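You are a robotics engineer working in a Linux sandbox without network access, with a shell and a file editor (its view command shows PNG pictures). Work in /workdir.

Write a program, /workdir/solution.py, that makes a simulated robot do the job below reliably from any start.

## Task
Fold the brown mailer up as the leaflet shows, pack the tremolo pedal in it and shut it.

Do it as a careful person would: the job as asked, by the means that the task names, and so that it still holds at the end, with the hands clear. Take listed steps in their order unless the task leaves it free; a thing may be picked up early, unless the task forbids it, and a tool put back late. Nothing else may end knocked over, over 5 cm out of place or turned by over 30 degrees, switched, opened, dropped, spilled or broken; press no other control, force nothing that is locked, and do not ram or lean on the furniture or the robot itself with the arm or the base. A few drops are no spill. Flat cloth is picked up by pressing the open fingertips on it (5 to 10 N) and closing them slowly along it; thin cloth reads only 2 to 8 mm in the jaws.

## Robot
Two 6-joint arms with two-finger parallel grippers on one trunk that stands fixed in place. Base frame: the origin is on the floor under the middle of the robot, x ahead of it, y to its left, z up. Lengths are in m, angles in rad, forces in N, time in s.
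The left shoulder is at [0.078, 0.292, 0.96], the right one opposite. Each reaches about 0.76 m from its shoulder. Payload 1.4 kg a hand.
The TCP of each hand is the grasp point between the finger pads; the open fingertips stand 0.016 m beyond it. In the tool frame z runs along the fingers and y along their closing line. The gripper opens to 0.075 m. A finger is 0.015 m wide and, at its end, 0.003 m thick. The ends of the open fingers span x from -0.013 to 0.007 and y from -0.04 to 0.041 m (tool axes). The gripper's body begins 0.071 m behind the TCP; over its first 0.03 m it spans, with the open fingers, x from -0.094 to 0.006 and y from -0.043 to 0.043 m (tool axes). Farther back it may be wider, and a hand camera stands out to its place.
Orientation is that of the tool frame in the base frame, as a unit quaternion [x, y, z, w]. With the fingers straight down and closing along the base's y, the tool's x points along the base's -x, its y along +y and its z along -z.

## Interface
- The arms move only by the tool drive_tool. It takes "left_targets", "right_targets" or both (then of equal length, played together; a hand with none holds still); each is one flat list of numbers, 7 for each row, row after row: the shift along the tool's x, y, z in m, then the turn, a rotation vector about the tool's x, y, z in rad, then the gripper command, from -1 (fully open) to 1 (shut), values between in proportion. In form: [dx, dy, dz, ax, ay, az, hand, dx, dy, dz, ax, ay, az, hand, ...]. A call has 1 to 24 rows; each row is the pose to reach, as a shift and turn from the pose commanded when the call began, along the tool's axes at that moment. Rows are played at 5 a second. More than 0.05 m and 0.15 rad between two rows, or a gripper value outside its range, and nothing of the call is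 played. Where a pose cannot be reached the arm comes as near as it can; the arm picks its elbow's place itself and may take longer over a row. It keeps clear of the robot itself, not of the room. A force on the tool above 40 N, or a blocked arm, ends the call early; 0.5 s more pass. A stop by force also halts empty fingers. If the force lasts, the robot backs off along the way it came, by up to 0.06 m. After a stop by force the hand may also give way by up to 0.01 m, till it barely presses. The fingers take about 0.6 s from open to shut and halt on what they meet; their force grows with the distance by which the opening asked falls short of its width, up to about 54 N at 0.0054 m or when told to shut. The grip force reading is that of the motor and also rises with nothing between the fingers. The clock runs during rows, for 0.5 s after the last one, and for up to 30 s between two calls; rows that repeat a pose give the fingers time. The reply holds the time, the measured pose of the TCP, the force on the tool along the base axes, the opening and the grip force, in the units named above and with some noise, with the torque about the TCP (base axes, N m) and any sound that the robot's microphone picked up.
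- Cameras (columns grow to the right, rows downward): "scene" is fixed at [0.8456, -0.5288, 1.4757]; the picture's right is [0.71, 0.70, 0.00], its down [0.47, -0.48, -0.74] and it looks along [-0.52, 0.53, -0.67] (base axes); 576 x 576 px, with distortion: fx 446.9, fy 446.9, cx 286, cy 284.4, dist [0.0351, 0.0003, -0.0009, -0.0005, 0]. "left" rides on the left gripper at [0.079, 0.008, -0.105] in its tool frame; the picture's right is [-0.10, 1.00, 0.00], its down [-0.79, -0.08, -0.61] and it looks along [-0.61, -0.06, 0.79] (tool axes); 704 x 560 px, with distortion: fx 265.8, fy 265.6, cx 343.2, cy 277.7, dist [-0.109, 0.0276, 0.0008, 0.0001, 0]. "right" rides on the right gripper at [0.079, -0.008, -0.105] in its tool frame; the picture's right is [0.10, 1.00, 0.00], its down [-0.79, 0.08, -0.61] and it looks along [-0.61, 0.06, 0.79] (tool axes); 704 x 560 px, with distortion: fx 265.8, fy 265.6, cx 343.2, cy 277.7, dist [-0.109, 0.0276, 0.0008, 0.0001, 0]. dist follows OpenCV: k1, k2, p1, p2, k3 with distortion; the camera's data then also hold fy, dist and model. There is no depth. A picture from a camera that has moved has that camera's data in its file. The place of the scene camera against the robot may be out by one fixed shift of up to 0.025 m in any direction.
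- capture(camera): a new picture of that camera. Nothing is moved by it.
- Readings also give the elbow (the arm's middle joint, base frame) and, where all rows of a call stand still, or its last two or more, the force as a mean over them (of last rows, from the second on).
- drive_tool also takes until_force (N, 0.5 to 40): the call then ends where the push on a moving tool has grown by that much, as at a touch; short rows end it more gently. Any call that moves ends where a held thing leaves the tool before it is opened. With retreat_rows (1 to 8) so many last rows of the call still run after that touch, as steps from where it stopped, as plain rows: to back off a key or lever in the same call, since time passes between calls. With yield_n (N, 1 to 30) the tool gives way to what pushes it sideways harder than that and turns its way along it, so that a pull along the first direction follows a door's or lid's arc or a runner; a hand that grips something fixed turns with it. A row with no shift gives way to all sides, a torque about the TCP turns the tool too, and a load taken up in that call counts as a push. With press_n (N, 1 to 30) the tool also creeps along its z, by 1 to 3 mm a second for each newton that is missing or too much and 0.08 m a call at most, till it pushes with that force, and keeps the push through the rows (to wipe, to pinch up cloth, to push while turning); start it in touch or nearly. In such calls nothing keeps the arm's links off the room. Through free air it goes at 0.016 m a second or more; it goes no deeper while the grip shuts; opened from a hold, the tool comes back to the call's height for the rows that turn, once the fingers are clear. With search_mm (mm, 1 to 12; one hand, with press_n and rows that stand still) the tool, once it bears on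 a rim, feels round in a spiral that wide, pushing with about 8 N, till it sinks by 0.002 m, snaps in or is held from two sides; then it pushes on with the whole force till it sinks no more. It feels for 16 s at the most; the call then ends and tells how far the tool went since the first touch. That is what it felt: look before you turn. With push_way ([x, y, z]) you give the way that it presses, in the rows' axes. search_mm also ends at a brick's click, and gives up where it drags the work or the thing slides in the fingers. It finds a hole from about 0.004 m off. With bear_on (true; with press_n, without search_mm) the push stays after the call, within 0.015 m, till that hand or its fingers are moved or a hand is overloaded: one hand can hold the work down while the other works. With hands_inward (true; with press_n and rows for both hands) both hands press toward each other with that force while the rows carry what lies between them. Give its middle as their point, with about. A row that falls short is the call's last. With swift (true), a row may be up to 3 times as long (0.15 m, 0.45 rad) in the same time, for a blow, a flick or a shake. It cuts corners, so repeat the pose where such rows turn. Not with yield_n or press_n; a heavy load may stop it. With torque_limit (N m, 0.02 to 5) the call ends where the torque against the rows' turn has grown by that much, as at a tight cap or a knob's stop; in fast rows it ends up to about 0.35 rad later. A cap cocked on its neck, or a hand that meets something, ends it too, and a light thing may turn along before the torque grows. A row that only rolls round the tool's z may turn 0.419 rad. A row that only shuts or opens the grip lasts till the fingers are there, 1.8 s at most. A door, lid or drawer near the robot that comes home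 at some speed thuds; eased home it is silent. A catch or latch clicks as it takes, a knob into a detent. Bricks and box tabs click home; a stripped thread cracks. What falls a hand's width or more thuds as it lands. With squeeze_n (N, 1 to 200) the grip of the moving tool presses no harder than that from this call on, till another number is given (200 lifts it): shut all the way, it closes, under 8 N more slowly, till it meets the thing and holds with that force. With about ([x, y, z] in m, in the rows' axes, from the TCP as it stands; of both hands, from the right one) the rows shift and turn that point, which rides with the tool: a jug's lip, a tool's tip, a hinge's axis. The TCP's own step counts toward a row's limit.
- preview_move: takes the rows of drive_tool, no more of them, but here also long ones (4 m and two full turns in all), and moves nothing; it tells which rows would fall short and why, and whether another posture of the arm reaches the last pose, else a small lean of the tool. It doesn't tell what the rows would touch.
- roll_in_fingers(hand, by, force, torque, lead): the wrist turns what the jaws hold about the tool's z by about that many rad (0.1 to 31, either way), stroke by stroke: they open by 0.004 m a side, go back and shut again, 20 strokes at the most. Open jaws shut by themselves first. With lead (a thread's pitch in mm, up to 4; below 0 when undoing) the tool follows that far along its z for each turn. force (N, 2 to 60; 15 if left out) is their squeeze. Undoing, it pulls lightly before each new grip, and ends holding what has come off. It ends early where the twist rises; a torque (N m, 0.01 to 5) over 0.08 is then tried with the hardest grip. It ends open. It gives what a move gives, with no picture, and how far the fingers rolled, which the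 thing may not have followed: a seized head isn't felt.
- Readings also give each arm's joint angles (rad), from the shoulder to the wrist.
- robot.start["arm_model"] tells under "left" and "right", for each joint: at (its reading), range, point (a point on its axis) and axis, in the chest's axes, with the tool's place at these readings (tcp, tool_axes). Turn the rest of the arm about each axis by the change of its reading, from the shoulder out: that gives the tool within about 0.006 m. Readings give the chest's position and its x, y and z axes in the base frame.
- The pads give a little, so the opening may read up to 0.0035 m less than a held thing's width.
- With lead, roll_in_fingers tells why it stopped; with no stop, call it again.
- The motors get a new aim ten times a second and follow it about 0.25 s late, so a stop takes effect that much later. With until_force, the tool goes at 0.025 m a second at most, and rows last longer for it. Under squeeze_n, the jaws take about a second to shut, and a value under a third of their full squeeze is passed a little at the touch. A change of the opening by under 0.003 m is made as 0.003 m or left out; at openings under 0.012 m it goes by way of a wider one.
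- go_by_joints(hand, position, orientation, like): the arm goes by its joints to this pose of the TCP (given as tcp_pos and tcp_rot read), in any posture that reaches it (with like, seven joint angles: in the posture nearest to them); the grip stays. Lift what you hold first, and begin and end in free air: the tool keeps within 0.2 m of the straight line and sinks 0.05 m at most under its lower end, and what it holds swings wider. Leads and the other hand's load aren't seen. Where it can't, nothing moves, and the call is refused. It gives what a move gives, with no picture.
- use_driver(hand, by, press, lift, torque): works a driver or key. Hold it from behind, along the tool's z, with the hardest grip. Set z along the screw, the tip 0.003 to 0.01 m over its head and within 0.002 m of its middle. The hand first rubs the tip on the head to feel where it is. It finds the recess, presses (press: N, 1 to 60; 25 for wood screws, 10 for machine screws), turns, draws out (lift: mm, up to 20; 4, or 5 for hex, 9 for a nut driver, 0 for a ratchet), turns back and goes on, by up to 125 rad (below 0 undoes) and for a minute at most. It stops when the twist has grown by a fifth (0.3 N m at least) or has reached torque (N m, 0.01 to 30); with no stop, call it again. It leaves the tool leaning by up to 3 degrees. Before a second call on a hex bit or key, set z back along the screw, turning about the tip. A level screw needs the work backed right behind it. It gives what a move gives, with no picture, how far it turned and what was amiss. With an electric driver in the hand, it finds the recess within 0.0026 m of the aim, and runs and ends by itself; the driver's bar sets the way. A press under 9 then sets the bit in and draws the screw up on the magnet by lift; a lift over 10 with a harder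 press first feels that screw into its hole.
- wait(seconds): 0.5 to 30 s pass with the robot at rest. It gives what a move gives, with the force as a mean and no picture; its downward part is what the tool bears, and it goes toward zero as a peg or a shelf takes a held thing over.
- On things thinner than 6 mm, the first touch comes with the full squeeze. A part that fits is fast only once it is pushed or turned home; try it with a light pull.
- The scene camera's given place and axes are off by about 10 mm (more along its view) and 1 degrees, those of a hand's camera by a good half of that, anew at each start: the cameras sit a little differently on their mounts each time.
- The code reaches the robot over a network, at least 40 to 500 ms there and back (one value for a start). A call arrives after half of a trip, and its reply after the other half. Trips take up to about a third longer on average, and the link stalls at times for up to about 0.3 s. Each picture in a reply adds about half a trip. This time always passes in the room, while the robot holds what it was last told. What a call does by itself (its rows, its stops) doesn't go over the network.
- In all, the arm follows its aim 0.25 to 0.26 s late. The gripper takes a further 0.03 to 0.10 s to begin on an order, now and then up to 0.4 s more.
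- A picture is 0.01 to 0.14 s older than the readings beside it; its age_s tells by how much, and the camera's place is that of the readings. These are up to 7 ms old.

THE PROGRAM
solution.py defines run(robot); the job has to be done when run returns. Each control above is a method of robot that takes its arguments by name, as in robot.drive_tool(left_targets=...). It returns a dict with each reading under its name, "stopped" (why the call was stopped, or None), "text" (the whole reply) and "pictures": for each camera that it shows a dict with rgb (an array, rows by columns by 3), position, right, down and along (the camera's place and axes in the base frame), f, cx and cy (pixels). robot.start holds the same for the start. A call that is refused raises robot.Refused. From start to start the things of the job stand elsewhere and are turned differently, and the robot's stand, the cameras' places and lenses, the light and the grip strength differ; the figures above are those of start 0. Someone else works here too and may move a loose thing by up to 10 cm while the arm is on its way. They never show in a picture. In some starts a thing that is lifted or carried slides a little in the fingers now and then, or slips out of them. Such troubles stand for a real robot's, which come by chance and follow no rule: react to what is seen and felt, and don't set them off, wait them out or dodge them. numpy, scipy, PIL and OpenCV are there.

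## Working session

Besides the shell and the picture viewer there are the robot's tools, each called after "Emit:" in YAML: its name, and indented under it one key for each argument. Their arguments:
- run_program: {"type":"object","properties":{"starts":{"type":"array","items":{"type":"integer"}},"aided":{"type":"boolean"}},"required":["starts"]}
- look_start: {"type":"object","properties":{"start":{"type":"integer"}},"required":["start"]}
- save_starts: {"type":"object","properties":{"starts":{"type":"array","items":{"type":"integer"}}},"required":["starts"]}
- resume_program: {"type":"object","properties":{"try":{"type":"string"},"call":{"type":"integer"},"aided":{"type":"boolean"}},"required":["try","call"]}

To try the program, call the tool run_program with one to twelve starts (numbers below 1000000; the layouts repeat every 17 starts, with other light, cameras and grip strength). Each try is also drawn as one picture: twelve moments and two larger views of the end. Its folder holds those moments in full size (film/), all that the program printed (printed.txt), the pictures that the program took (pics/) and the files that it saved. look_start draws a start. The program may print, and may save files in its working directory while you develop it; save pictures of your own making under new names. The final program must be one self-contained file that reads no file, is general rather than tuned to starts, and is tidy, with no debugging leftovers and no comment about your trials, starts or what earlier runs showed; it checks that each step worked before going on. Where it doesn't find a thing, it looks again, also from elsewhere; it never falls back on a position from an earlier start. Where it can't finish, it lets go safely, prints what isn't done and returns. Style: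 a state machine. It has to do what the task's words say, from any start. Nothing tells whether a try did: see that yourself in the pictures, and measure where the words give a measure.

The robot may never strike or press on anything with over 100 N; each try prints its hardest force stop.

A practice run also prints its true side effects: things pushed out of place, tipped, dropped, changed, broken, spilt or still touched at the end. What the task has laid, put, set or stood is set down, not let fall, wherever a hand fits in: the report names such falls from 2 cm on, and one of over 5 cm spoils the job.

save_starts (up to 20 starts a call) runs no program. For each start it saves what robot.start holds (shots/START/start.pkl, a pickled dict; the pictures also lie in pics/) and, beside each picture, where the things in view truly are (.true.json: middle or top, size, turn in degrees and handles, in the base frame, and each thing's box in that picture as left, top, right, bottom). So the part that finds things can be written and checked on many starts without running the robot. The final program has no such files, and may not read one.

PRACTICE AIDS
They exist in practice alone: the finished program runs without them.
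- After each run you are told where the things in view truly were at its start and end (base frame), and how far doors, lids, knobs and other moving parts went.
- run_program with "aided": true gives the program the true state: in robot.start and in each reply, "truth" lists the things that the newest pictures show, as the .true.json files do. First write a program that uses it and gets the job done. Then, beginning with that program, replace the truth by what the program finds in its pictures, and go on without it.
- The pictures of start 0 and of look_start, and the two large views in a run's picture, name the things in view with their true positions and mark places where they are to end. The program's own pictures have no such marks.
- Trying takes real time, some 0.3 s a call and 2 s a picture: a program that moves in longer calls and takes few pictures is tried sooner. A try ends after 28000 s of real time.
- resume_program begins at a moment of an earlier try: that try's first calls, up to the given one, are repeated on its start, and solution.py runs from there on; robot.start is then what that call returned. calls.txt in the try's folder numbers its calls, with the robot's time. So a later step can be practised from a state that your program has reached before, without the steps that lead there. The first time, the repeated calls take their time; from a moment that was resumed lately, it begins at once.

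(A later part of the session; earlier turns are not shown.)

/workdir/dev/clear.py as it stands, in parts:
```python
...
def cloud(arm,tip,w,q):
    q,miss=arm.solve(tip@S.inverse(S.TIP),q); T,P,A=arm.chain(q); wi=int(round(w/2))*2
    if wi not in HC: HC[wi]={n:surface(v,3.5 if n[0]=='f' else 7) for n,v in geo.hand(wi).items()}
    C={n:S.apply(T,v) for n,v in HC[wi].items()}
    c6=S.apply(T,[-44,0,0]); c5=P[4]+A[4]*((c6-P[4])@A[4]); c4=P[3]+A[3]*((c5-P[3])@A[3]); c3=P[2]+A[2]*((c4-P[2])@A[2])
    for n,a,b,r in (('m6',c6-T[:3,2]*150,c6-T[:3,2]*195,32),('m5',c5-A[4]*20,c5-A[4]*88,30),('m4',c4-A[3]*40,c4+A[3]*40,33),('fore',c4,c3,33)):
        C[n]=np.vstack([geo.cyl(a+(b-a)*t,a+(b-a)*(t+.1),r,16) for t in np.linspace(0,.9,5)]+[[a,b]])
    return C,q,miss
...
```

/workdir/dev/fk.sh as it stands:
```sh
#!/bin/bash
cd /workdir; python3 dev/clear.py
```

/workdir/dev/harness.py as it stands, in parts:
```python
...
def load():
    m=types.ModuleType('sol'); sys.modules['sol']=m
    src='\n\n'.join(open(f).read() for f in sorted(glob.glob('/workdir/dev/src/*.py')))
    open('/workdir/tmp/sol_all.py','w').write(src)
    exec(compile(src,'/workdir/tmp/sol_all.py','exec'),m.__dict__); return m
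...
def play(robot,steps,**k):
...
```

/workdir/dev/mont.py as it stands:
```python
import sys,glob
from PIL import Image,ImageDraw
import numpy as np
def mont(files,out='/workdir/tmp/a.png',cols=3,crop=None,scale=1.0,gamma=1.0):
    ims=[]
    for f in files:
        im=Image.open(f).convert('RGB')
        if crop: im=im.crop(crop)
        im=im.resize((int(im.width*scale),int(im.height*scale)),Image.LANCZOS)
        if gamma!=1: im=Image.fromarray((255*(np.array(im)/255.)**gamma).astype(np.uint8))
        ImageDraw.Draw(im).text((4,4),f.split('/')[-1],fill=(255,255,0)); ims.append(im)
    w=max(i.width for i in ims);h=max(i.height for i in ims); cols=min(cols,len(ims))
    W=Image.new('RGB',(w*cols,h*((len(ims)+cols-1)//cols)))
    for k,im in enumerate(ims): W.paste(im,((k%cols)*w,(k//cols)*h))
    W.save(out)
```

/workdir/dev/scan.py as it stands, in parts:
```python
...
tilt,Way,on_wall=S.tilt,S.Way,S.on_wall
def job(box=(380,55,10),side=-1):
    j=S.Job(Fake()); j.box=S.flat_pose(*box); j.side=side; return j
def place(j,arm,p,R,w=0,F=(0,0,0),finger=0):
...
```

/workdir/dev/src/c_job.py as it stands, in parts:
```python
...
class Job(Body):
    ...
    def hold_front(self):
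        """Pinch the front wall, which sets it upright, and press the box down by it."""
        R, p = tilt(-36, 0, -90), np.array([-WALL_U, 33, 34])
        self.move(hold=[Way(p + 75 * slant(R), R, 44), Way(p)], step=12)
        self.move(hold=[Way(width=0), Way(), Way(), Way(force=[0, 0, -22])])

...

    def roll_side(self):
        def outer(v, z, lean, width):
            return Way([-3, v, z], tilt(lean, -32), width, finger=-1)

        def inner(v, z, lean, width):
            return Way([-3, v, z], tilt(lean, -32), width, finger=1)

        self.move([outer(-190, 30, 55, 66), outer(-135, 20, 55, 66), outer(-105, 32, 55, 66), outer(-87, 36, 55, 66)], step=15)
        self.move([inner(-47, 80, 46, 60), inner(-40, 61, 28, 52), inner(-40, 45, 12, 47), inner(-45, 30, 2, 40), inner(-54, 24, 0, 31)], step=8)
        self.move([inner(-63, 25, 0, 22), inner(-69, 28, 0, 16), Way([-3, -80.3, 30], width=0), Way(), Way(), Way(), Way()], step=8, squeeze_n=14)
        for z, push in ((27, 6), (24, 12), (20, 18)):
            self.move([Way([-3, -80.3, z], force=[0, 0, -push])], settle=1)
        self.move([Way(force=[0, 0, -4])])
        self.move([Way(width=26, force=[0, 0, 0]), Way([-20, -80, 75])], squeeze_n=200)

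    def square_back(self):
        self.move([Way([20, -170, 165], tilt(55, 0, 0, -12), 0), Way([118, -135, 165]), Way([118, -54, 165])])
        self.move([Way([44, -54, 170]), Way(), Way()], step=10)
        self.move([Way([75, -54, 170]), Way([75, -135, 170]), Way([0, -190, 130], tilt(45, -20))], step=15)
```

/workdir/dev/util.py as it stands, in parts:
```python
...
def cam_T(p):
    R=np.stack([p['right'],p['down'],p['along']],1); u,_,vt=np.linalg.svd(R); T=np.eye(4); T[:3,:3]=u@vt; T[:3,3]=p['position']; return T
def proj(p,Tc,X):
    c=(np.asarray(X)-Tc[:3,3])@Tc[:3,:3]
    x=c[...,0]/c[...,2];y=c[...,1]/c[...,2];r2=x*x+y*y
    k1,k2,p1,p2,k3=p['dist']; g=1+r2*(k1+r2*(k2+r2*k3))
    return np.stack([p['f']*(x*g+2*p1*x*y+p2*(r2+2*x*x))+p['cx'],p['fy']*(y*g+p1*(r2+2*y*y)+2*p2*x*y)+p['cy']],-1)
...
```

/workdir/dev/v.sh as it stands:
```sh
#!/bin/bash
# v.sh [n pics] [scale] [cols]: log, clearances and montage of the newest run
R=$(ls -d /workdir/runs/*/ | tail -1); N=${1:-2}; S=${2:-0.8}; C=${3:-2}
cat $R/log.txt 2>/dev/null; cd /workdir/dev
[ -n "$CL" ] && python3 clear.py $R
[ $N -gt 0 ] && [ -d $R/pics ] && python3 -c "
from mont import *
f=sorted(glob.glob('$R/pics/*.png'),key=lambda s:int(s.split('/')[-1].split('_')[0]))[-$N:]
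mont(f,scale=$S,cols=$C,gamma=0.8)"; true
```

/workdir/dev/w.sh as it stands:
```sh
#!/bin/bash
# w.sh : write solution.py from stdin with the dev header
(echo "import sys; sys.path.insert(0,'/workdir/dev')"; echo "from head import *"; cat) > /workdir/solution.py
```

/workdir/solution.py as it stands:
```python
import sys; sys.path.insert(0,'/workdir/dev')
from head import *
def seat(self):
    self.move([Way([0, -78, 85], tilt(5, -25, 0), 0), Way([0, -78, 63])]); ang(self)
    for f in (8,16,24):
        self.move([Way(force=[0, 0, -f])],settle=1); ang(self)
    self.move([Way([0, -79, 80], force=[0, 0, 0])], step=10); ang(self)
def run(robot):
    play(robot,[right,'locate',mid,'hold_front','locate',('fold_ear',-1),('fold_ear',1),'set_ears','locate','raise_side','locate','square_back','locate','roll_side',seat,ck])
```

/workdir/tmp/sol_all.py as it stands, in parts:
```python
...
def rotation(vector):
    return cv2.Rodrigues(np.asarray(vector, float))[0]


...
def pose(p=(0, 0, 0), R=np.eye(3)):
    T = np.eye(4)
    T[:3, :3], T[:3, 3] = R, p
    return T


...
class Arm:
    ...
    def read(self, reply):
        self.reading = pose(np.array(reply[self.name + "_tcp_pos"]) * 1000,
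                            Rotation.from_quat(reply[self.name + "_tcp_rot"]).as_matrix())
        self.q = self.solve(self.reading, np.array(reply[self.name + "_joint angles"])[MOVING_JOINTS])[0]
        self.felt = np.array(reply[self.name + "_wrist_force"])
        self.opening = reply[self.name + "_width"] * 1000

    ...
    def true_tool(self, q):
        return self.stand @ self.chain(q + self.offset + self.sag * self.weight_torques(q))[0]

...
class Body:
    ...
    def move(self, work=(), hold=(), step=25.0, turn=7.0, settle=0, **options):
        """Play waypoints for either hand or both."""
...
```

Emit:
resume_program:
  try: "060_start15"
  call: 45
  aided: true

```text
start 15: the program crashed; ended at 208 s after 27 calls; force stops 0; side effects: pedal box front is still touched; pedal box right inner is still touched; picture: runs/064_start15/film.png
truly, at the start (base frame, m): brown mailer middle [0.38, 0.055, 0.741], turned -80.0 degrees; tremolo pedal middle [0.605, -0.161, 0.756], turned 73.0 degrees; brown mailer inside top [0.384, 0.055, 0.743], turned -80.0 degrees; brown mailer left front ear middle [0.29, 0.141, 0.741], turned to -0.0 degrees (shut 90.0, open 0.0); brown mailer left outer wall middle [0.361, 0.166, 0.741], turned to -0.0 degrees (shut 90.0, open 0.0); brown mailer front wall middle [0.306, 0.042, 0.741], turned to 0.0 degrees (shut 90.0, open 0.0); brown mailer right front ear middle [0.324, -0.056, 0.741], turned to -0.0 degrees (shut 90.0, open 0.0); brown mailer left wall top middle [0.355, 0.198, 0.741], turned to -0.0 degrees (shut 90.0, open 0.0); brown mailer right inner wall middle [0.41, -0.119, 0.741], turned to -0.0 degrees (shut 90.0, open 0.0); brown mailer right wall top middle [0.404, -0.088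, 0.741], turned to -0.0 degrees (shut 90.0, open 0.0); brown mailer right outer wall middle [0.399, -0.056, 0.741], turned to -0.0 degrees (shut 90.0, open 0.0); brown mailer left inner wall middle [0.35, 0.229, 0.741], turned to -0.0 degrees (shut 90.0, open 0.0); brown mailer left back ear middle [0.436, 0.166, 0.741], turned to 0.0 degrees (shut 90.0, open 0.0); brown mailer back wall middle [0.454, 0.068, 0.741], turned to -0.0 degrees (shut 90.0, open 0.0); brown mailer right back ear middle [0.469, -0.031, 0.741], turned to 0.0 degrees (shut 90.0, open 0.0); brown mailer left lid wing middle [0.511, 0.172, 0.741], turned to 0.0 degrees (shut 90.0, open 0.0)
truly, at the end (base frame, m): brown mailer middle [0.391, 0.055, 0.742], turned -81.0 degrees; tremolo pedal middle [0.605, -0.161, 0.756], turned 73.0 degrees; brown mailer inside top [0.395, 0.055, 0.744], turned -81.0 degrees; brown mailer right inner wall middle [0.406, -0.046, 0.826], turned to 16.2 degrees (shut 90.0, open 0.0); brown mailer front wall middle [0.345, 0.048, 0.771], turned to 90.1 degrees (shut 90.0, open 0.0); brown mailer right wall top middle [0.408, -0.056, 0.797], turned to 35.3 degrees (shut 90.0, open 0.0); brown mailer left front ear middle [0.324, 0.145, 0.769], turned to -14.7 degrees (shut 90.0, open 0.0); brown mailer right front ear middle [0.377, -0.028, 0.77], turned to 91.7 degrees (shut 90.0, open 0.0); brown mailer right outer wall middle [0.406, -0.042, 0.768], turned to 59.3 degrees (shut 90.0, open 0.0); brown mailer right back ear middle [0.441, -0.017, 0.776], turned to 92.4 degrees (shut 90.0, open 0.0); brown mailer left outer wall middle [0.373, 0.166, 0.742], turned to 0.8 degrees (shut 90.0, open 0.0); brown mailer right lid wing middle [0.49, -0.023, 0.838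], turned to -1.2 degrees (shut 90.0, open 0.0); brown mailer back wall middle [0.448, 0.064, 0.769], turned to 67.6 degrees (shut 90.0, open 0.0); brown mailer left wall top middle [0.368, 0.198, 0.742], turned to 0.0 degrees (shut 90.0, open 0.0); brown mailer left back ear middle [0.436, 0.162, 0.765], turned to -14.7 degrees (shut 90.0, open 0.0); brown mailer left lid wing middle [0.453, 0.157, 0.84], turned to 24.8 degrees (shut 90.0, open 0.0)
truly, parts that move: brown mailer left front ear turns from 90 (shut) to 0 (open) degrees: -0 at the start, -30.7 to 0.1 on the way, -14.7 at the end; brown mailer left outer wall turns from 90 (shut) to 0 (open) degrees: -0 at the start, -0 to 0.9 on the way, 0.8 at the end; brown mailer front wall turns from 90 (shut) to 0 (open) degrees: 0 at the start, 0 to 147.6 on the way, 90.1 at the end; brown mailer right front ear turns from 90 (shut) to 0 (open) degrees: -0 at the start, -30.7 to 162.9 on the way, 91.7 at the end; brown mailer left wall top turns from 90 (shut) to 0 (open) degrees: -0 at the start, -0 to -0 on the way, 0 at the end; brown mailer right inner wall turns from 90 (shut) to 0 (open) degrees: -0 at the start, -0.2 to 36 on the way, 16.2 at the end; brown mailer right wall top turns from 90 (shut) to 0 (open) degrees: -0 at the start, -0.2 to 72.5 on the way, 35.3 at the end; brown mailer right outer wall turns from 90 (shut) to 0 (open) degrees: -0 at the start, -0 to 59.3 on the way, 59.3 at the end
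Traceback (most recent call last):
  File "solution.py", line 9, in run
    play(robot,[right,'locate',mid,'hold_front','locate',('fold_ear',-1),('fold_ear',1),'set_ears','locate','raise_side','locate','square_back','locate','roll_side',seat,ck])
    ~~~~^^^^^^^^^^^^^^^^^^^^^^^^^^^^^^^^^^^^^^^^^^^^^^^^^^^^^^^^^^^^^^^^^^^^^^^^^^^^^^^^^^^^^^^^^^^^^^^^^^^^^^^^^^^^^^^^^^^^^^^^^^^^^^^^^^^^^^^^^^^^^^^^^^^^^^^^^^^^^^^^^^^^^^
  File "/workdir/dev/harness.py", line 91, in play
    getattr(j,name)(*args); j.checkpoint(name+str([a for a in args if np.isscalar(a)] or ''))
    ~~~~~~~~~~~~~~~^^^^^^^
  File "/workdir/tmp/sol_all.py", line 540, in raise_side
    self.move([Way(on_inner(outer, 112), tilt(-22, -28), force=[0, 0, 0]) for outer in (15, 35, 55, 75)], step=8)
    ~~~~~~~~~^^^^^^^^^^^^^^^^^^^^^^^^^^^^^^^^^^^^^^^^^^^^^^^^^^^^^^^^^^^^^^^^^^^^^^^^^^^^^^^^^^^^^^^^^^^^^^^^^^^^
  File "/workdir/dev/harness.py", line 39, in move
    return s.move1(work,hold,**k)
           ~~~~~~~^^^^^^^^^^^^^^^
  File "/workdir/dev/harness.py", line 41, in move1
    s.last={}; a0=dict(s.tang); ok=super().move(work,hold,**k)
                                   ~~~~~~~~~~~~^^^^^^^^^^^^^^^
  File "/workdir/tmp/sol_all.py", line 341, in move
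    raise Hitch("a pose was out of reach")
sol.Hitch: a pose was out of reach
```

```bash
cd /workdir; dev/v.sh 0
```

```text
== locate call 46 t=137 lfe-15 F88 rfe-15 lbe-15 B76 rbe-15 lw25
47 hold_front: L[-48,33,35] F[-1,2,1] w44 L0
48 hold_front: g52 L[-52,38,30] F[-1,0,24] w3 F90
== hold_front call 49 t=145 lfe-15 F90 rfe-15 lbe-15 B76 rbe-15 lw25
== locate call 50 t=146 lfe-15 F90 rfe-15 lbe-15 B76 rbe-15 lw25
51 fold_ear: R[-75,-140,58] F[1,0,0] w0 
52 fold_ear: R[-20,-81,16] F[-3,-3,1] w0 rfe105
53 fold_ear: R[0,-150,57] F[0,0,0] w0 rfe52
== fold_ear[-1] call 54 t=156 lfe-15 F90 rfe52 lbe-15 B76 rbe-15 lw25
55 fold_ear: R[85,-152,37] F[-1,1,1] w0 
56 fold_ear: R[15,-76,17] F[0,-1,-1] w0 B86 rbe100
57 fold_ear: R[0,-150,58] F[1,0,-1] w0 rbe50
== fold_ear[1] call 58 t=168 lfe-15 F90 rfe52 lbe-15 B86 rbe50 lw25
60 set_ears: R[5,-64,11] F[1,-6,2] w74 rfe163 B65 rbe165
61 set_ears: R[0,-151,57] F[0,0,0] w40 rfe92 B67 rbe92
== set_ears call 62 t=183 lfe-15 F90 rfe92 lbe-15 B67 rbe92 lw25
== locate call 63 t=184 lfe-15 F90 rfe92 lbe-15 B67 rbe92 lw25
64 get_under: R[-12,-210,9] F[-1,0,1] w40 
65 get_under: R[-13,-210,-3] F[0,-1,5] w40 
66 get_under: R[-14,-198,10] F[0,0,0] w40 ri2 rt3 ro5
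67 raise_side: R[-13,-188,7] F[1,-1,-1] w40 ro6
68 raise_side: g52 R[-12,-174,22] F[-1,1,1] w2 ri12 rt11
69 raise_side: g52 R[-13,-171,25] F[1,-5,0] w2 ri10 ro8
70 raise_side: g52 R[-14,-140,42] F[-2,-6,1] w2 box[0,0,0,2,2] F92 ri7 rt72 ro5
71 raise_side: g52 R[-14,-134,39] F[-1,3,1] w2 box[0,0,0,1,2] ri36 rt71
   !! right hand out of reach, approached as far as the arm can: row 12 (row 12: the arm would meet the other arm; short by 0.006 m and 0.0 rad)
```

```bash
cd /workdir; ls runs/064_start15/film; cat > /tmp/s2.py <<'E'
import sys; sys.path.insert(0,'/workdir/dev')
from scan import *
def on_inner(outer, inner):
    a, b = np.radians([outer, inner]); reach = 83.3 + 58 * np.cos(a) + 38 * np.cos(b)
    return [-12, -reach, 1.35 + 58 * np.sin(a) + 38 * np.sin(b)]
j=job((390,55,9),-1); H=place(j,j.hold,(-46.4,33,34),tilt(-36,0,-90),3,(0,0,-22))
for o,i in ((2,112),(35,112),(55,112),(66,112),(75,112),(75,100),(75,92)):
    W=place(j,j.work,on_inner(o,i),tilt(90-i,-28),2); r=[]
    for k in 'AB':
        d,m=cKDTree(H[k]).query(W[k]); n=d.argmin(); r.append((round(d[n]),H['n'][m[n]],W['n'][n]))
    print(o,i,r)
E
python3 /tmp/s2.py
```

```text
00_103s.png
01_110s.png
02_116s.png
03_128s.png
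04_135s.png
05_144s.png
06_154s.png
07_166s.png
08_178s.png
09_189s.png
10_200s.png
11_208s.png
2 112 [(31, np.str_('plate'), np.str_('m5')), (64, np.str_('plate'), np.str_('plate'))]
35 112 [(34, np.str_('plate'), np.str_('plate')), (63, np.str_('plate'), np.str_('plate'))]
55 112 [(26, np.str_('plate'), np.str_('plate')), (55, np.str_('plate'), np.str_('plate'))]
66 112 [(19, np.str_('plate'), np.str_('plate')), (48, np.str_('plate'), np.str_('plate'))]
75 112 [(13, np.str_('plate'), np.str_('plate')), (42, np.str_('plate'), np.str_('plate'))]
75 100 [(36, np.str_('f-11'), np.str_('plate')), (63, np.str_('plate'), np.str_('plate'))]
75 92 [(50, np.str_('plate'), np.str_('plate')), (78, np.str_('plate'), np.str_('plate'))]
```

View /workdir/runs/064_start15/film.png

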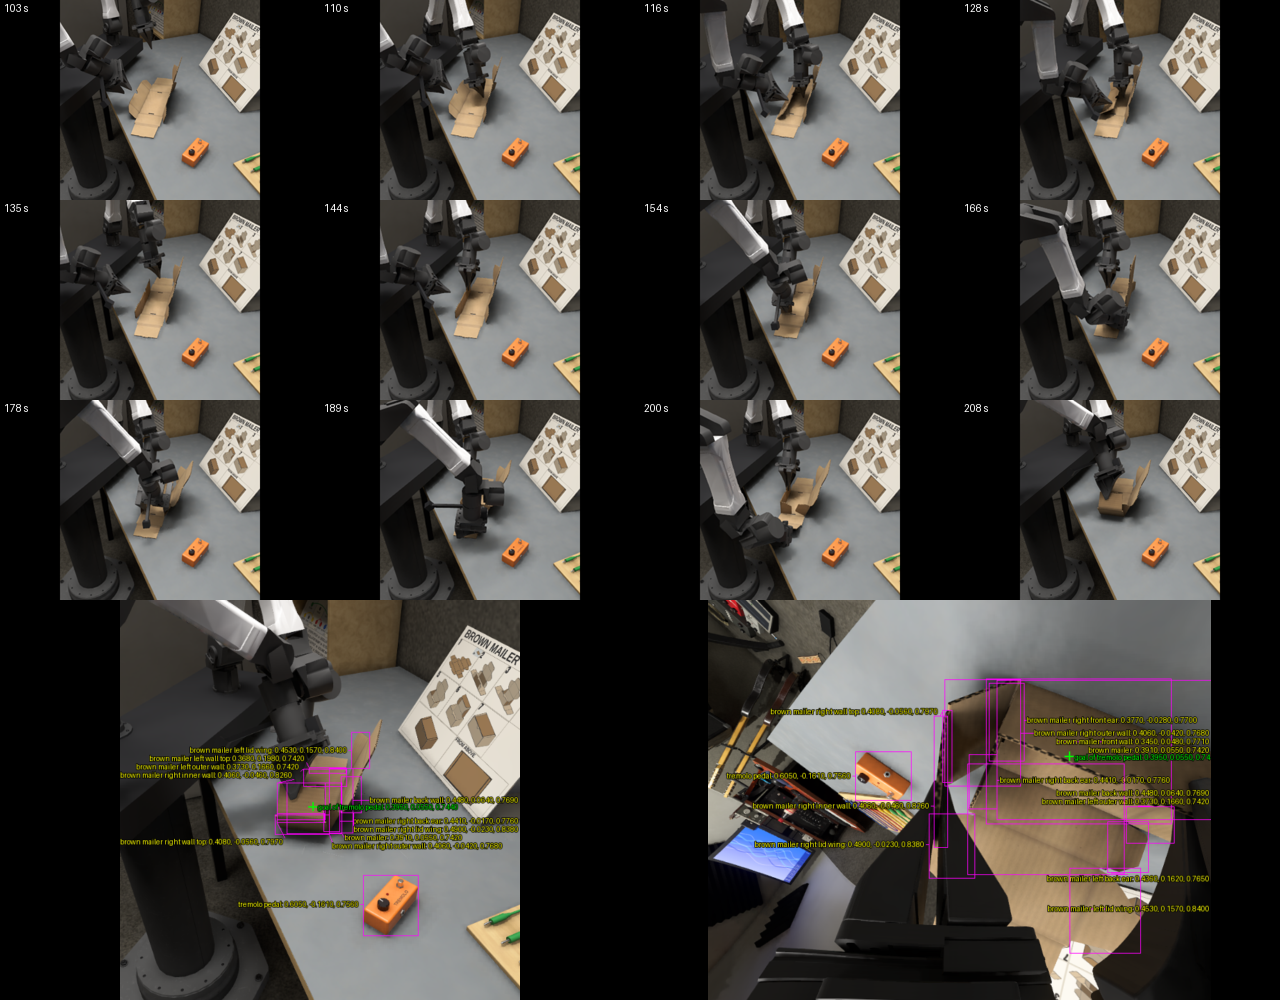

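```bash
cd /workdir; tail -24 runs/064_start15/texts.txt | cut -c1-220; cat > /tmp/s2.py <<'E'
import sys,re; sys.path.insert(0,'/workdir/dev')
from scan import *
import matplotlib; 
E
python3 /tmp/s2.py 2>&1 | tail -1; python3 -c "
from PIL import Image
im=Image.open('/workdir/runs/064_start15/film/11_208s.png'); print(im.size)
import numpy as np
a=(255*(np.asarray(im.convert('RGB'))/255.)**0.55).astype('uint8'); Image.fromarray(a).resize((1000,1000)).save('/workdir/tmp/a.png')"
```

```text
chest position: [-0.0002, 0.0, 0.96]
chest axes: [[1.0, 0.0, 0.0003], [0.0, 1.0, 0.0], [-0.0003, 0.0, 1.0]]
72 time: 207.8
left_tcp_pos: [0.3337, 0.0867, 0.786]
left_tcp_rot: [0.62, 0.72, -0.194, 0.243]
left_wrist_force: [-0.7, -0.1, 21.7]
left_moment: [0.09, 0.02, -0.05]
left_width: 0.0026
left_grasp_force: 51.9
left_joint angles: [0.527, 0.347, 0.0, 2.351, -0.005, 1.108, -0.787]
left_elbow: [0.1549, 0.2451, 1.2078]
right_tcp_pos: [0.3813, -0.0363, 0.8422]
right_tcp_rot: [-0.077, 0.954, -0.148, 0.25]
right_wrist_force: [-2.1, -3.3, -4.5]
right_moment: [0.12, -0.38, 0.39]
right_width: 0.0022
right_grasp_force: 51.8
right_joint angles: [0.85, 0.623, 0.0, 1.6, 0.742, 2.136, 0.635]
right_elbow: [0.175, -0.169, 1.1741]
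right hand out of reach, approached as far as the arm can: row 12 (row 12: the arm would meet the other arm; short by 0.006 m and 0.0 rad)
right joints allow a turn about the tool's z of: [1.396, 0.0]
the right forearm leant on something, up to 16 N
chest position: [-0.0002, -0.0001, 0.96]
chest axes: [[1.0, 0.0, 0.0003], [0.0, 1.0, 0.0001], [-0.0003, -0.0001, 1.0]]
ModuleNotFoundError: No module named 'matplotlib'
(640, 400)
```

View /workdir/tmp/a.png

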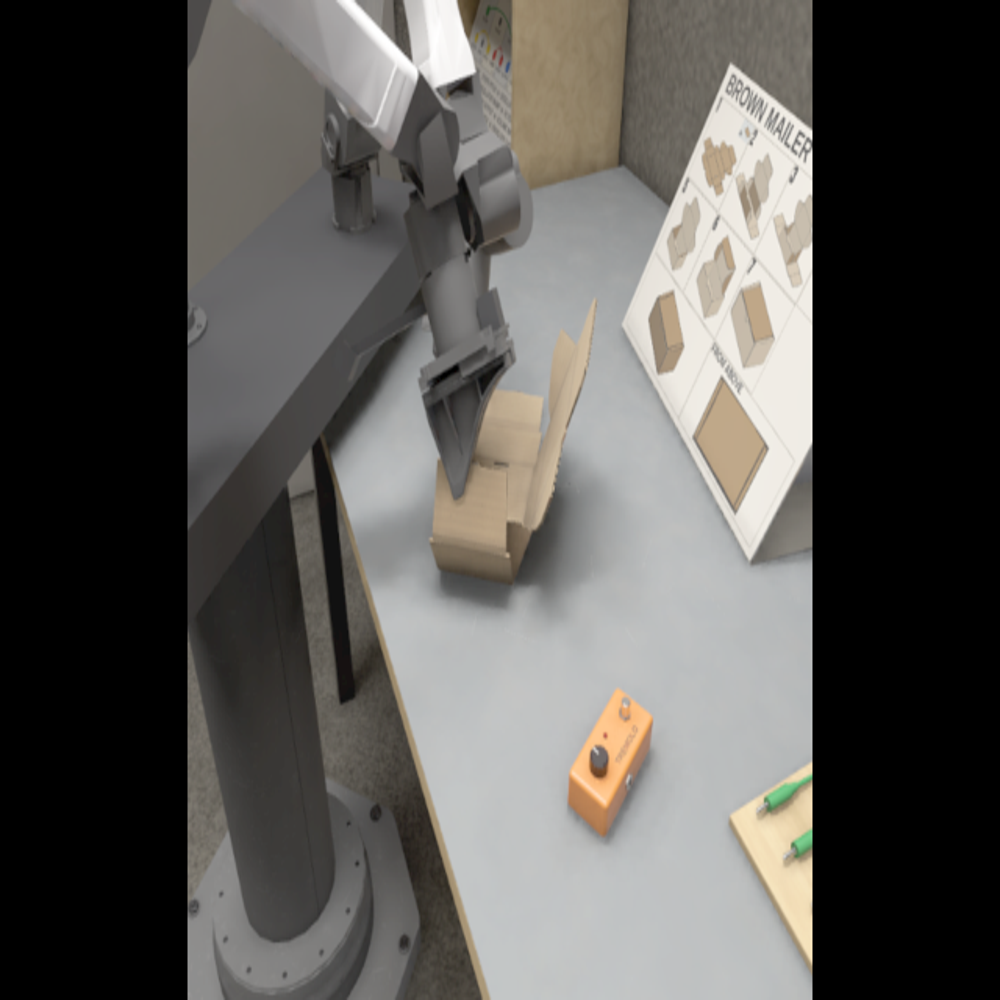

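```bash
cd /workdir; cat > /tmp/s2.py <<'E'
import sys,re; sys.path.insert(0,'/workdir/dev')
from scan import *
from PIL import Image
j=job((390,55,9),-1)
C=pickle.load(open('/workdir/tmp/cal.pkl','rb'))
for a in j.arms.values():
    x=C['004_start15',a.name][0]; a.offset=x[:6]; a.sag=x[15:21]; a.stand=S.pose([x[12]*1000,x[13]*1000,0],S.rotation([0,0,x[14]])); print(np.degrees(a.offset).round(1))
Q={1:[0.527, 0.347, 2.351, -0.005, 1.108, -0.787],-1:[0.85, 0.623, 1.6, 0.742, 2.136, 0.635]}; CC={}
for s,q in Q.items():
    a=j.arms[s]; q=np.array(q); CC[s]=cloud(a,a.true_tool(q)@S.TIP,3,q)[0]
o=[]
for n,V in CC[1].items():
    for m,W in CC[-1].items(): o.append((round(cKDTree(V).query(W)[0].min()),n,m))
print(sorted(o)[:8])
for s in CC: print({n:V.mean(0).round().astype(int).tolist() for n,V in CC[s].items() if n in('plate','cyl','m6','m5','m4','fore')})
E
python3 /tmp/s2.py
```

```text
[-1.4  0.3 -1.2  1.3 -1.3  0.3]
[-0.5  1.4 -1.2  1.2  0.2 -4.3]
[(26, 'plate', 'plate'), (28, 'f-11', 'plate'), (28, 'f11', 'plate'), (43, 'plate', 'cyl'), (46, 'plate', 'f11'), (47, 'f11', 'f11'), (48, 'f11', 'cyl'), (49, 'f-11', 'f11')]
{'plate': [334, 97, 867], 'cyl': [330, 125, 905], 'm6': [325, 157, 950], 'm5': [282, 177, 923], 'm4': [299, 168, 1012], 'fore': [229, 207, 1110]}
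{'plate': [388, -6, 916], 'cyl': [365, 6, 956], 'm6': [338, 20, 1002], 'm5': [376, 59, 1005], 'm4': [333, 10, 1070], 'fore': [257, -77, 1119]}
```

```bash
cd /workdir; cat > /tmp/s2.py <<'E'
import sys,re; sys.path.insert(0,'/workdir/dev')
from scan import *
from PIL import Image
from util import *
j=job((390,55,9),-1)
for a in j.arms.values(): print(a.name,a.axes.round(2).tolist())
ims=[]
for i in (0,15,5):
    st=pickle.load(open(f'/workdir/shots/{i}/start.pkl','rb')); p=st['pictures']['scene']; im=cv2.resize((255*(p['rgb']/255.)**0.6).astype(np.uint8),None,fx=1,fy=1)
    for s in (1,-1):
        a=S.Arm(st,s); C=cloud(a,a.tip(),75,a.q)[0]
        for n,v in C.items():
            x=proj(p,cam_T(p),v/1000); cv2.polylines(im,[cv2.convexHull(x.astype(np.int32))],True,(255,0,0) if n!='m5' else (0,255,0))
    ims.append(im[:330])
Image.fromarray(np.hstack(ims)).save('/workdir/tmp/a.png')
E
python3 /tmp/s2.py
```

```text
left [[0.0, 0.0, -1.0], [0.53, 0.85, 0.0], [0.53, 0.85, 0.0], [0.53, 0.85, 0.0], [0.85, -0.53, 0.01], [-0.0, 0.01, 1.0]]
right [[0.0, 0.0, 1.0], [-0.51, 0.86, 0.0], [-0.51, 0.86, 0.0], [-0.51, 0.86, 0.0], [-0.86, -0.51, -0.01], [0.0, 0.01, -1.0]]
```

View /workdir/tmp/a.png

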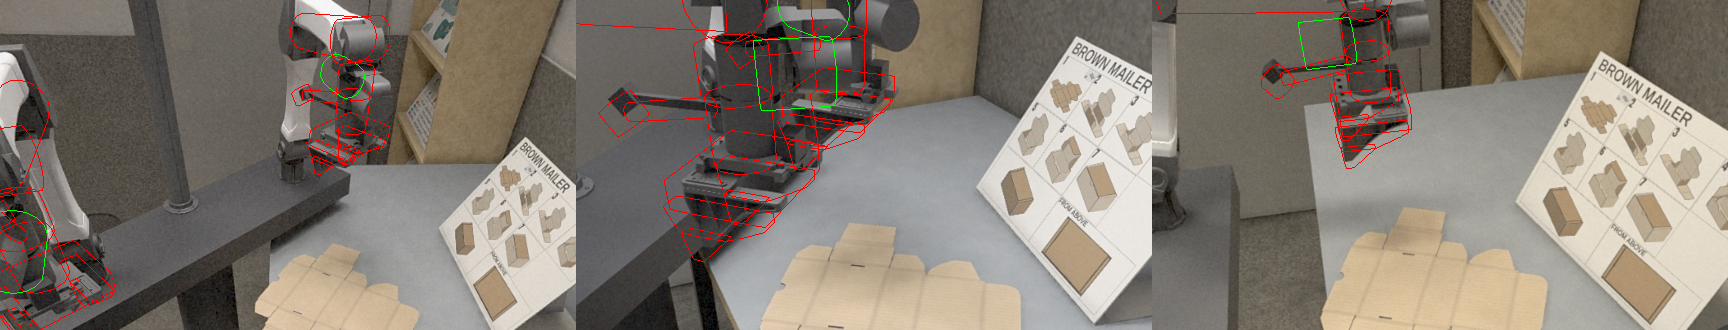

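```bash
cd /workdir; sed -i "s/('m5',c5-A\[4\]\*20,c5-A\[4\]\*88,30)/('m5',c5-A[4]*20*A[0][2],c5-A[4]*88*A[0][2],30)/" dev/clear.py; cat > /tmp/s2.py <<'E'
import sys; sys.path.insert(0,'/workdir/dev')
from scan import *
def on_inner(outer, inner):
    a, b = np.radians([outer, inner]); reach = 83.3 + 58 * np.cos(a) + 38 * np.cos(b)
    return [-12, -reach, 1.35 + 58 * np.sin(a) + 38 * np.sin(b)]
for side in (-1,1):
 j=job((390,55,9),side)
 for hv,ht in ((33,-36),(40,-45)):
  H=place(j,j.hold,(-46.4,hv,34),tilt(ht,0,-90),3,(0,0,-22)); print(side,hv,ht)
  for o,i in ((2,112),(2,100),(35,100),(59,112),(55,100),(75,100),(75,92)):
    W=place(j,j.work,on_inner(o,i),tilt(90-i,-28),2); r=[]
    for k in 'AB':
        d,m=cKDTree(H[k]).query(W[k]); n=d.argmin(); r.append((round(d[n]),str(H['n'][m[n]]),str(W['n'][n])))
    print('  ',o,i,r)
E
python3 /tmp/s2.py; dev/w.sh <<'E'
def run(robot):
    play(robot,['ready','lift_wing','locate','raise_back','locate','lift_front','locate','raise_front',right,'locate',mid,'hold_front','locate',('fold_ear',-1),('fold_ear',1),'set_ears','locate','raise_side','locate','square_back','locate','roll_side'])
E
dev/fk.sh
```

```text
-1 33 -36
   2 112 [(18, 'm5', 'm5'), (20, 'm5', 'm5')]
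   2 100 [(64, 'm5', 'm5'), (75, 'm5', 'm5')]
   35 100 [(60, 'm5', 'm5'), (75, 'm5', 'm5')]
   59 112 [(4, 'm5', 'm5'), (13, 'm5', 'm5')]
   55 100 [(50, 'm5', 'm5'), (68, 'm5', 'm5')]
   75 100 [(36, 'f-11', 'plate'), (58, 'm5', 'm5')]
   75 92 [(50, 'plate', 'plate'), (78, 'plate', 'plate')]
-1 40 -45
   2 112 [(47, 'plate', 'm5'), (59, 'm5', 'm5')]
   2 100 [(93, 'f11', 'plate'), (114, 'm5', 'm5')]
   35 100 [(86, 'f11', 'plate'), (112, 'plate', 'plate')]
   59 112 [(30, 'm5', 'm5'), (47, 'm5', 'm5')]
   55 100 [(75, 'f11', 'plate'), (101, 'plate', 'plate')]
   75 100 [(58, 'f11', 'plate'), (86, 'plate', 'plate')]
   75 92 [(72, 'f-11', 'plate'), (100, 'plate', 'plate')]
1 33 -36
   2 112 [(18, 'plate', 'm5'), (24, 'm5', 'm5')]
   2 100 [(66, 'm5', 'm5'), (71, 'm5', 'm5')]
   35 100 [(58, 'm5', 'm5'), (71, 'm5', 'm5')]
   59 112 [(3, 'm5', 'm5'), (11, 'm5', 'm5')]
   55 100 [(48, 'm5', 'm5'), (65, 'm5', 'm5')]
   75 100 [(35, 'm5', 'm5'), (55, 'm5', 'm5')]
   75 92 [(50, 'plate', 'plate'), (77, 'plate', 'plate')]
1 40 -45
   2 112 [(33, 'plate', 'm5'), (59, 'm5', 'm5')]
   2 100 [(89, 'plate', 'm5'), (110, 'm5', 'm5')]
   35 100 [(86, 'f11', 'plate'), (110, 'm5', 'm5')]
   59 112 [(37, 'm5', 'm5'), (45, 'm5', 'm5')]
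   55 100 [(75, 'f-11', 'plate'), (99, 'plate', 'plate')]
   75 100 [(58, 'f-11', 'plate'), (84, 'plate', 'plate')]
   75 92 [(72, 'f11', 'plate'), (99, 'plate', 'plate')]
13 raise_back l.plate leaflet -10; l.m5 leaflet -34; l.m6 leaflet -2
14 raise_back l.m5 leaflet -24
20 raise_back r j6 6
40 raise_fron r elbow 11
70 raise_side L.m5 R.m5 2; cmd L.m5 R.m5 8
```

```bash
cd /workdir; python3 - <<'E'
s=open('dev/src/c_job.py').read()
s=s.replace("R, p = tilt(-36, 0, -90), np.array([-WALL_U, 33, 34])","R, p = tilt(-41, 0, -90), np.array([-WALL_U, 34, 35])")
a=s.index('        self.move([Way(on_inner(outer, 112), tilt(-22'); b=s.index('    def roll_side')
s=s[:a]+'''        self.move([Way(on_inner(outer, inner), tilt(90 - inner, -28), force=[0, 0, 0]) for outer, inner in ((15, 108), (35, 105), (60, 103))], step=8)
        self.move([Way(on_inner(33, 90), tilt(0, -28)), Way(width=30), Way(np.array(on_inner(33, 90)) + [0, -6, 45]), Way([-12, -185, 110], tilt(20, -28))])

'''+s[b:]
open('dev/src/c_job.py','w').write(s)
E
dev/w.sh <<'E'
def seat(self):
    self.move([Way([0, -78, 85], tilt(5, -25, 0), 0), Way([0, -78, 63])]); ang(self)
    for f in (8,16,24):
        self.move([Way(force=[0, 0, -f])],settle=1); ang(self)
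    self.move([Way([0, -79, 80], force=[0, 0, 0])], step=10); ang(self)
def run(robot):
    play(robot,[right,'locate',coarse,'hold_front','locate',('fold_ear',-1),('fold_ear',1),'set_ears','locate','raise_side','locate','square_back','locate',mid,'roll_side',seat,ck])
E
dev/fk.sh
```

```text
(no output)
```

Emit:
resume_program:
  try: "060_start15"
  call: 45
  aided: true

```text
start 15: the program crashed; ended at 250 s after 49 calls; force stops 1, the hardest at 40 N; side effects: pedal box front is still touched; pedal box right inner is still touched; picture: runs/065_start15/film.png
truly, at the start (base frame, m): brown mailer middle [0.38, 0.055, 0.741], turned -80.0 degrees; tremolo pedal middle [0.605, -0.161, 0.756], turned 73.0 degrees; brown mailer inside top [0.384, 0.055, 0.743], turned -80.0 degrees; brown mailer left front ear middle [0.29, 0.141, 0.741], turned to -0.0 degrees (shut 90.0, open 0.0); brown mailer left outer wall middle [0.361, 0.166, 0.741], turned to -0.0 degrees (shut 90.0, open 0.0); brown mailer front wall middle [0.306, 0.042, 0.741], turned to 0.0 degrees (shut 90.0, open 0.0); brown mailer right front ear middle [0.324, -0.056, 0.741], turned to -0.0 degrees (shut 90.0, open 0.0); brown mailer left wall top middle [0.355, 0.198, 0.741], turned to -0.0 degrees (shut 90.0, open 0.0); brown mailer right inner wall middle [0.41, -0.119, 0.741], turned to -0.0 degrees (shut 90.0, open 0.0); brown mailer right wall top middle [0.404, -0.088, 0.741], turned to -0.0 degrees (shut 90.0, open 0.0); brown mailer right outer wall middle [0.399, -0.056, 0.741], turned to -0.0 degrees (shut 90.0, open 0.0); brown mailer left inner wall middle [0.35, 0.229, 0.741], turned to -0.0 degrees (shut 90.0, open 0.0); brown mailer left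 back ear middle [0.436, 0.166, 0.741], turned to 0.0 degrees (shut 90.0, open 0.0); brown mailer back wall middle [0.454, 0.068, 0.741], turned to -0.0 degrees (shut 90.0, open 0.0); brown mailer right back ear middle [0.469, -0.031, 0.741], turned to 0.0 degrees (shut 90.0, open 0.0); brown mailer left lid wing middle [0.511, 0.172, 0.741], turned to 0.0 degrees (shut 90.0, open 0.0)
truly, at the end (base frame, m): brown mailer middle [0.392, 0.054, 0.741], turned -80.0 degrees; tremolo pedal middle [0.605, -0.161, 0.756], turned 73.0 degrees; brown mailer inside top [0.396, 0.055, 0.743], turned -80.0 degrees; brown mailer right inner wall middle [0.405, -0.023, 0.827], turned to -98.3 degrees (shut 90.0, open 0.0); brown mailer right wall top middle [0.405, -0.024, 0.799], turned to 92.5 degrees (shut 90.0, open 0.0); brown mailer front wall middle [0.346, 0.046, 0.77], turned to 89.6 degrees (shut 90.0, open 0.0); brown mailer left front ear middle [0.324, 0.143, 0.769], turned to -14.7 degrees (shut 90.0, open 0.0); brown mailer right front ear middle [0.379, -0.027, 0.769], turned to 94.9 degrees (shut 90.0, open 0.0); brown mailer right outer wall middle [0.406, -0.028, 0.771], turned to 90.6 degrees (shut 90.0, open 0.0); brown mailer right back ear middle [0.442, -0.018, 0.774], turned to 91.1 degrees (shut 90.0, open 0.0); brown mailer left outer wall middle [0.373, 0.165, 0.742], turned to 0.9 degrees (shut 90.0, open 0.0); brown mailer right lid wing middle [0.49, -0.023, 0.837], turned to -1.1 degrees (shut 90.0, open 0.0); brown mailer back wall middle [0.448, 0.064, 0.769], turned to 69.4 degrees (shut 90.0, open 0.0); brown mailer left wall top middle [0.368, 0.197, 0.742], turned to 0.0 degrees (shut 90.0, open 0.0); brown mailer left back ear middle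 [0.435, 0.162, 0.765], turned to -14.6 degrees (shut 90.0, open 0.0); brown mailer lid middle [0.474, 0.068, 0.838], turned to -1.1 degrees (shut 90.0, open 0.0)
truly, parts that move: brown mailer left front ear turns from 90 (shut) to 0 (open) degrees: -0 at the start, -14.8 to -0 on the way, -14.7 at the end; brown mailer left outer wall turns from 90 (shut) to 0 (open) degrees: -0 at the start, -0 to 0.9 on the way, 0.9 at the end; brown mailer front wall turns from 90 (shut) to 0 (open) degrees: 0 at the start, 0 to 92.1 on the way, 89.6 at the end; brown mailer right front ear turns from 90 (shut) to 0 (open) degrees: -0 at the start, -14.8 to 163.3 on the way, 94.9 at the end; brown mailer left wall top turns from 90 (shut) to 0 (open) degrees: -0 at the start, -0 to -0 on the way, 0 at the end; brown mailer right inner wall turns from 90 (shut) to 0 (open) degrees: -0 at the start, -99.2 to 37.2 on the way, -98.3 at the end; brown mailer right wall top turns from 90 (shut) to 0 (open) degrees: -0 at the start, -0.2 to 93.5 on the way, 92.5 at the end; brown mailer right outer wall turns from 90 (shut) to 0 (open) degrees: -0 at the start, -0 to 90.6 on the way, 90.6 at the end
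Traceback (most recent call last):
  File "solution.py", line 9, in run
    play(robot,[right,'locate',coarse,'hold_front','locate',('fold_ear',-1),('fold_ear',1),'set_ears','locate','raise_side','locate','square_back','locate',mid,'roll_side',seat,ck])
    ~~~~^^^^^^^^^^^^^^^^^^^^^^^^^^^^^^^^^^^^^^^^^^^^^^^^^^^^^^^^^^^^^^^^^^^^^^^^^^^^^^^^^^^^^^^^^^^^^^^^^^^^^^^^^^^^^^^^^^^^^^^^^^^^^^^^^^^^^^^^^^^^^^^^^^^^^^^^^^^^^^^^^^^^^^^^^^^^^
  File "/workdir/dev/harness.py", line 90, in play
    if callable(name): name(j); continue
                       ~~~~^^^
  File "solution.py", line 6, in seat
    self.move([Way(force=[0, 0, -f])],settle=1); ang(self)
    ~~~~~~~~~^^^^^^^^^^^^^^^^^^^^^^^^^^^^^^^^^^
  File "/workdir/dev/harness.py", line 39, in move
    return s.move1(work,hold,**k)
           ~~~~~~~^^^^^^^^^^^^^^^
  File "/workdir/dev/harness.py", line 41, in move1
    s.last={}; a0=dict(s.tang); ok=super().move(work,hold,**k)
                                   ~~~~~~~~~~~~^^^^^^^^^^^^^^^
  File "/workdir/tmp/sol_all.py", line 334, in move
    raise Hitch("a move was stopped: " + reply["stopped"])
sol.Hitch: a move was stopped: stopped in row 4 (right hand): the force on the tool passed its limit at 40 N (the readings are from after the stop); the commanded pose is now the measured one
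```

```bash
cd /workdir; dev/v.sh 0 | tail -n +14
```

```text
60 set_ears: R[5,-64,11] F[0,-6,4] w74 rfe163 B65 rbe164
61 set_ears: R[-1,-151,57] F[0,0,-1] w40 rfe92 B67 rbe92
== set_ears call 62 t=183 lfe-15 F90 rfe92 lbe-15 B67 rbe92 lw25
== locate call 63 t=184 lfe-15 F90 rfe92 lbe-15 B67 rbe92 lw25
64 get_under: R[-12,-210,8] F[0,0,-1] w40 
65 get_under: R[-13,-210,-3] F[0,1,5] w40 
66 get_under: R[-14,-198,10] F[-1,0,1] w40 ro5
67 raise_side: R[-14,-189,6] F[2,-1,-1] w40 ri3 rt3
68 raise_side: g52 R[-12,-174,22] F[-1,0,1] w2 ri12 rt11
69 raise_side: g52 R[-14,-171,24] F[1,-5,1] w2 
70 raise_side: g52 R[-14,-140,42] F[0,-5,1] w2 box[0,0,0,2,2] ri8 rt72
71 raise_side: g51 R[-14,-134,38] F[-1,2,2] w2 box[0,0,0,2,2] ri37
72 raise_side: g52 R[-15,-106,85] F[0,1,-2] w2 box[0,0,0,2,2] ri13 rt35 ro55
73 raise_side: R[-14,-187,109] F[0,0,0] w30 rt38 ro24
== raise_side call 74 t=211 lfe-15 F90 rfe92 ri16 rt38 ro24 lbe-15 B68 rbe92 lw25
== locate call 75 t=212 lfe-15 F90 rfe92 ri16 rt38 ro24 lbe-15 B68 rbe92 lw25
76 square_bac: R[120,-59,167] F[-1,-3,1] w0 
77 square_bac: R[43,-54,169] F[1,1,-1] w0 
78 square_bac: R[-1,-190,130] F[1,-1,-1] w0 
== square_back call 79 t=224 lfe-15 F90 rfe92 ri16 rt38 ro24 lbe-15 B69 rbe92 lw25
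== locate call 80 t=225 lfe-15 F90 rfe92 ri16 rt38 ro24 lbe-15 B69 rbe92 lw25
81 roll_side: g3 R[-2,-97,29] F[-2,-7,1] w67 ri11 rt25 ro61 lbe-15 B69
82 roll_side: g50 R[-3,-71,27] F[-2,-7,14] w38 box[0,0,0,2,2] F92 ri23 rt46 ro66
83 roll_side: g16 R[-2,-89,30] F[0,-1,3] w38 box[0,0,0,1,2] ri19 rt49 ro64
84 roll_side: g17 R[-3,-93,26] F[1,-4,6] w38 box[-1,0,0,2,2] rfe90 rt55 ro58
85 roll_side: g16 R[-5,-96,22] F[1,-5,13] w39 box[-1,0,0,2,2] rfe88 ri21 rt58 ro55
86 roll_side: g16 R[-5,-99,15] F[0,-6,18] w41 F90 rfe86 ri24 rt62 ro51
87 roll_side: g16 R[-2,-97,19] F[0,-5,6] w40 
   !! stopped in row 5 (right hand): the held thing left the tool; the commanded pose is now the measured one
89 roll_side: R[-20,-83,73] F[0,0,0] w27 box[-3,-2,-2,0,1] rfe89 ri13 rt38 ro70 B70
== roll_side call 90 t=244 lfe-15 F90 rfe89 ri13 rt38 ro70 lbe-15 B70 rbe92 lw25
91 seat: g52 R[-13,-79,70] F[-12,-1,21] w2 box[-1,-2,-1,0,0] F90 rfe90 ri-85 rt80 ro90
       ro90.5 rt80.0 ri-84.9 F89.5 B70.3
92 seat: g52 R[-15,-80,64] F[-9,-2,25] w2 box[-1,-2,-1,0,0] rfe92 ri-98 rt92
       ro90.6 rt92.5 ri-97.8 F89.5 B70.1
93 seat: g52 R[-18,-81,61] F[-5,-3,32] w2 box[0,-2,0,0,0] rfe93 ri-99 rt94
       ro90.6 rt93.5 ri-99.2 F89.5 B69.8
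   !! stopped in row 4 (right hand): the force on the tool passed its limit at 40 N (the readings are from after the stop); the commanded pose is now the measured one
```

```bash
cd /workdir; python3 - <<'E'
s=open('dev/src/c_job.py').read()
a=s.index('    def square_back')
s=s[:a]+'''    def square_back(self):
        behind = WALL_U + 20 + 152 / np.tan(np.radians(self.angles["back"] - 5))
        self.move([Way([20, -180, 150], tilt(55, 0, 0, -14), 0), Way([behind, -135, 155]), Way([behind, -52, 152])])
        self.move([Way([90, -52, 160]), Way([42, -52, 165]), Way(), Way()], step=10)
        self.move([Way([75, -54, 168]), Way([75, -135, 170]), Way([0, -215, 110], tilt(45, -20))], step=15)
'''
a=s.index('        def outer(v, z, lean, width)'); b=s.index('        def inner(v, z, lean')
s=s[:a]+s[b:]
s=s.replace("self.move([outer(-190, 30, 55, 66), outer(-135, 20, 55, 66), outer(-105, 32, 55, 66), outer(-87, 36, 55, 66)], step=15)",
 "self.move([inner(-200, 85, 55, 62), inner(-175, 70, 55, 62), inner(-135, 70, 55, 62), inner(-97, 74, 55, 66), inner(-67, 85, 55, 66), inner(-49, 89, 55, 66)], step=15)")
open('dev/src/c_job.py','w').write(s)
E
dev/w.sh <<'E'
def run(robot):
    play(robot,[right,'hold_front','locate','square_back','locate',mid,'roll_side',ang])
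E
dev/fk.sh;  dev/w.sh <<'E'
def run(robot):
    play(robot,['square_back','locate',fine,'roll_side',ang])
E
```

```text
(no output)
```

Emit:
resume_program:
  try: "065_start15"
  call: 75
  aided: true

```text
start 15: the program ran to its end; ended at 256 s after 30 calls; force stops 0; side effects: pedal box front is still touched; pedal box right inner is still touched; picture: runs/066_start15/film.png
truly, at the start (base frame, m): brown mailer middle [0.38, 0.055, 0.741], turned -80.0 degrees; tremolo pedal middle [0.605, -0.161, 0.756], turned 73.0 degrees; brown mailer inside top [0.384, 0.055, 0.743], turned -80.0 degrees; brown mailer left front ear middle [0.29, 0.141, 0.741], turned to -0.0 degrees (shut 90.0, open 0.0); brown mailer left outer wall middle [0.361, 0.166, 0.741], turned to -0.0 degrees (shut 90.0, open 0.0); brown mailer front wall middle [0.306, 0.042, 0.741], turned to 0.0 degrees (shut 90.0, open 0.0); brown mailer right front ear middle [0.324, -0.056, 0.741], turned to -0.0 degrees (shut 90.0, open 0.0); brown mailer left wall top middle [0.355, 0.198, 0.741], turned to -0.0 degrees (shut 90.0, open 0.0); brown mailer right inner wall middle [0.41, -0.119, 0.741], turned to -0.0 degrees (shut 90.0, open 0.0); brown mailer right wall top middle [0.404, -0.088, 0.741], turned to -0.0 degrees (shut 90.0, open 0.0); brown mailer right outer wall middle [0.399, -0.056, 0.741], turned to -0.0 degrees (shut 90.0, open 0.0); brown mailer left inner wall middle [0.35, 0.229, 0.741], turned to -0.0 degrees (shut 90.0, open 0.0); brown mailer left back ear middle [0.436, 0.166, 0.741], turned to 0.0 degrees (shut 90.0, open 0.0); brown mailer back wall middle [0.454, 0.068, 0.741], turned to -0.0 degrees (shut 90.0, open 0.0); brown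 mailer right back ear middle [0.469, -0.031, 0.741], turned to 0.0 degrees (shut 90.0, open 0.0); brown mailer left lid wing middle [0.511, 0.172, 0.741], turned to 0.0 degrees (shut 90.0, open 0.0)
truly, at the end (base frame, m): brown mailer middle [0.391, 0.054, 0.742], turned -81.0 degrees; tremolo pedal middle [0.605, -0.161, 0.756], turned 73.0 degrees; brown mailer inside top [0.394, 0.055, 0.743], turned -81.0 degrees; brown mailer right inner wall middle [0.403, -0.029, 0.805], turned to 48.2 degrees (shut 90.0, open 0.0); brown mailer front wall middle [0.345, 0.047, 0.77], turned to 90.1 degrees (shut 90.0, open 0.0); brown mailer right wall top middle [0.408, -0.057, 0.794], turned to 57.3 degrees (shut 90.0, open 0.0); brown mailer left front ear middle [0.324, 0.145, 0.769], turned to -14.7 degrees (shut 90.0, open 0.0); brown mailer right front ear middle [0.377, -0.029, 0.769], turned to 89.0 degrees (shut 90.0, open 0.0); brown mailer right outer wall middle [0.406, -0.043, 0.766], turned to 58.1 degrees (shut 90.0, open 0.0); brown mailer right back ear middle [0.431, -0.021, 0.77], turned to 89.1 degrees (shut 90.0, open 0.0); brown mailer right lid wing middle [0.457, -0.029, 0.844], turned to -1.1 degrees (shut 90.0, open 0.0); brown mailer left outer wall middle [0.373, 0.166, 0.742], turned to 0.8 degrees (shut 90.0, open 0.0); brown mailer back wall middle [0.438, 0.062, 0.771], turned to 86.1 degrees (shut 90.0, open 0.0); brown mailer left back ear middle [0.428, 0.161, 0.769], turned to -14.7 degrees (shut 90.0, open 0.0); brown mailer lid middle [0.442, 0.062, 0.844], turned to 1.1 degrees (shut 90.0, open 0.0); brown mailer left lid wing middle [0.42, 0.151, 0.844], turned to 24.7 degrees (shut 90.0, open 0.0)
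truly, parts that move: brown mailer left front ear turns from 90 (shut) to 0 (open) degrees: -0 at the start, -14.8 to -0 on the way, -14.7 at the end; brown mailer left outer wall turns from 90 (shut) to 0 (open) degrees: -0 at the start, -0 to 0.9 on the way, 0.8 at the end; brown mailer front wall turns from 90 (shut) to 0 (open) degrees: 0 at the start, 0 to 92.1 on the way, 90.1 at the end; brown mailer right front ear turns from 90 (shut) to 0 (open) degrees: -0 at the start, -14.8 to 163.3 on the way, 89 at the end; brown mailer left wall top turns from 90 (shut) to 0 (open) degrees: -0 at the start, -0 to -0 on the way, 0 at the end; brown mailer right inner wall turns from 90 (shut) to 0 (open) degrees: -0 at the start, -0.2 to 85.3 on the way, 48.2 at the end; brown mailer right wall top turns from 90 (shut) to 0 (open) degrees: -0 at the start, -0.2 to 99 on the way, 57.3 at the end; brown mailer right outer wall turns from 90 (shut) to 0 (open) degrees: -0 at the start, -0 to 90.5 on the way, 58.1 at the end
```

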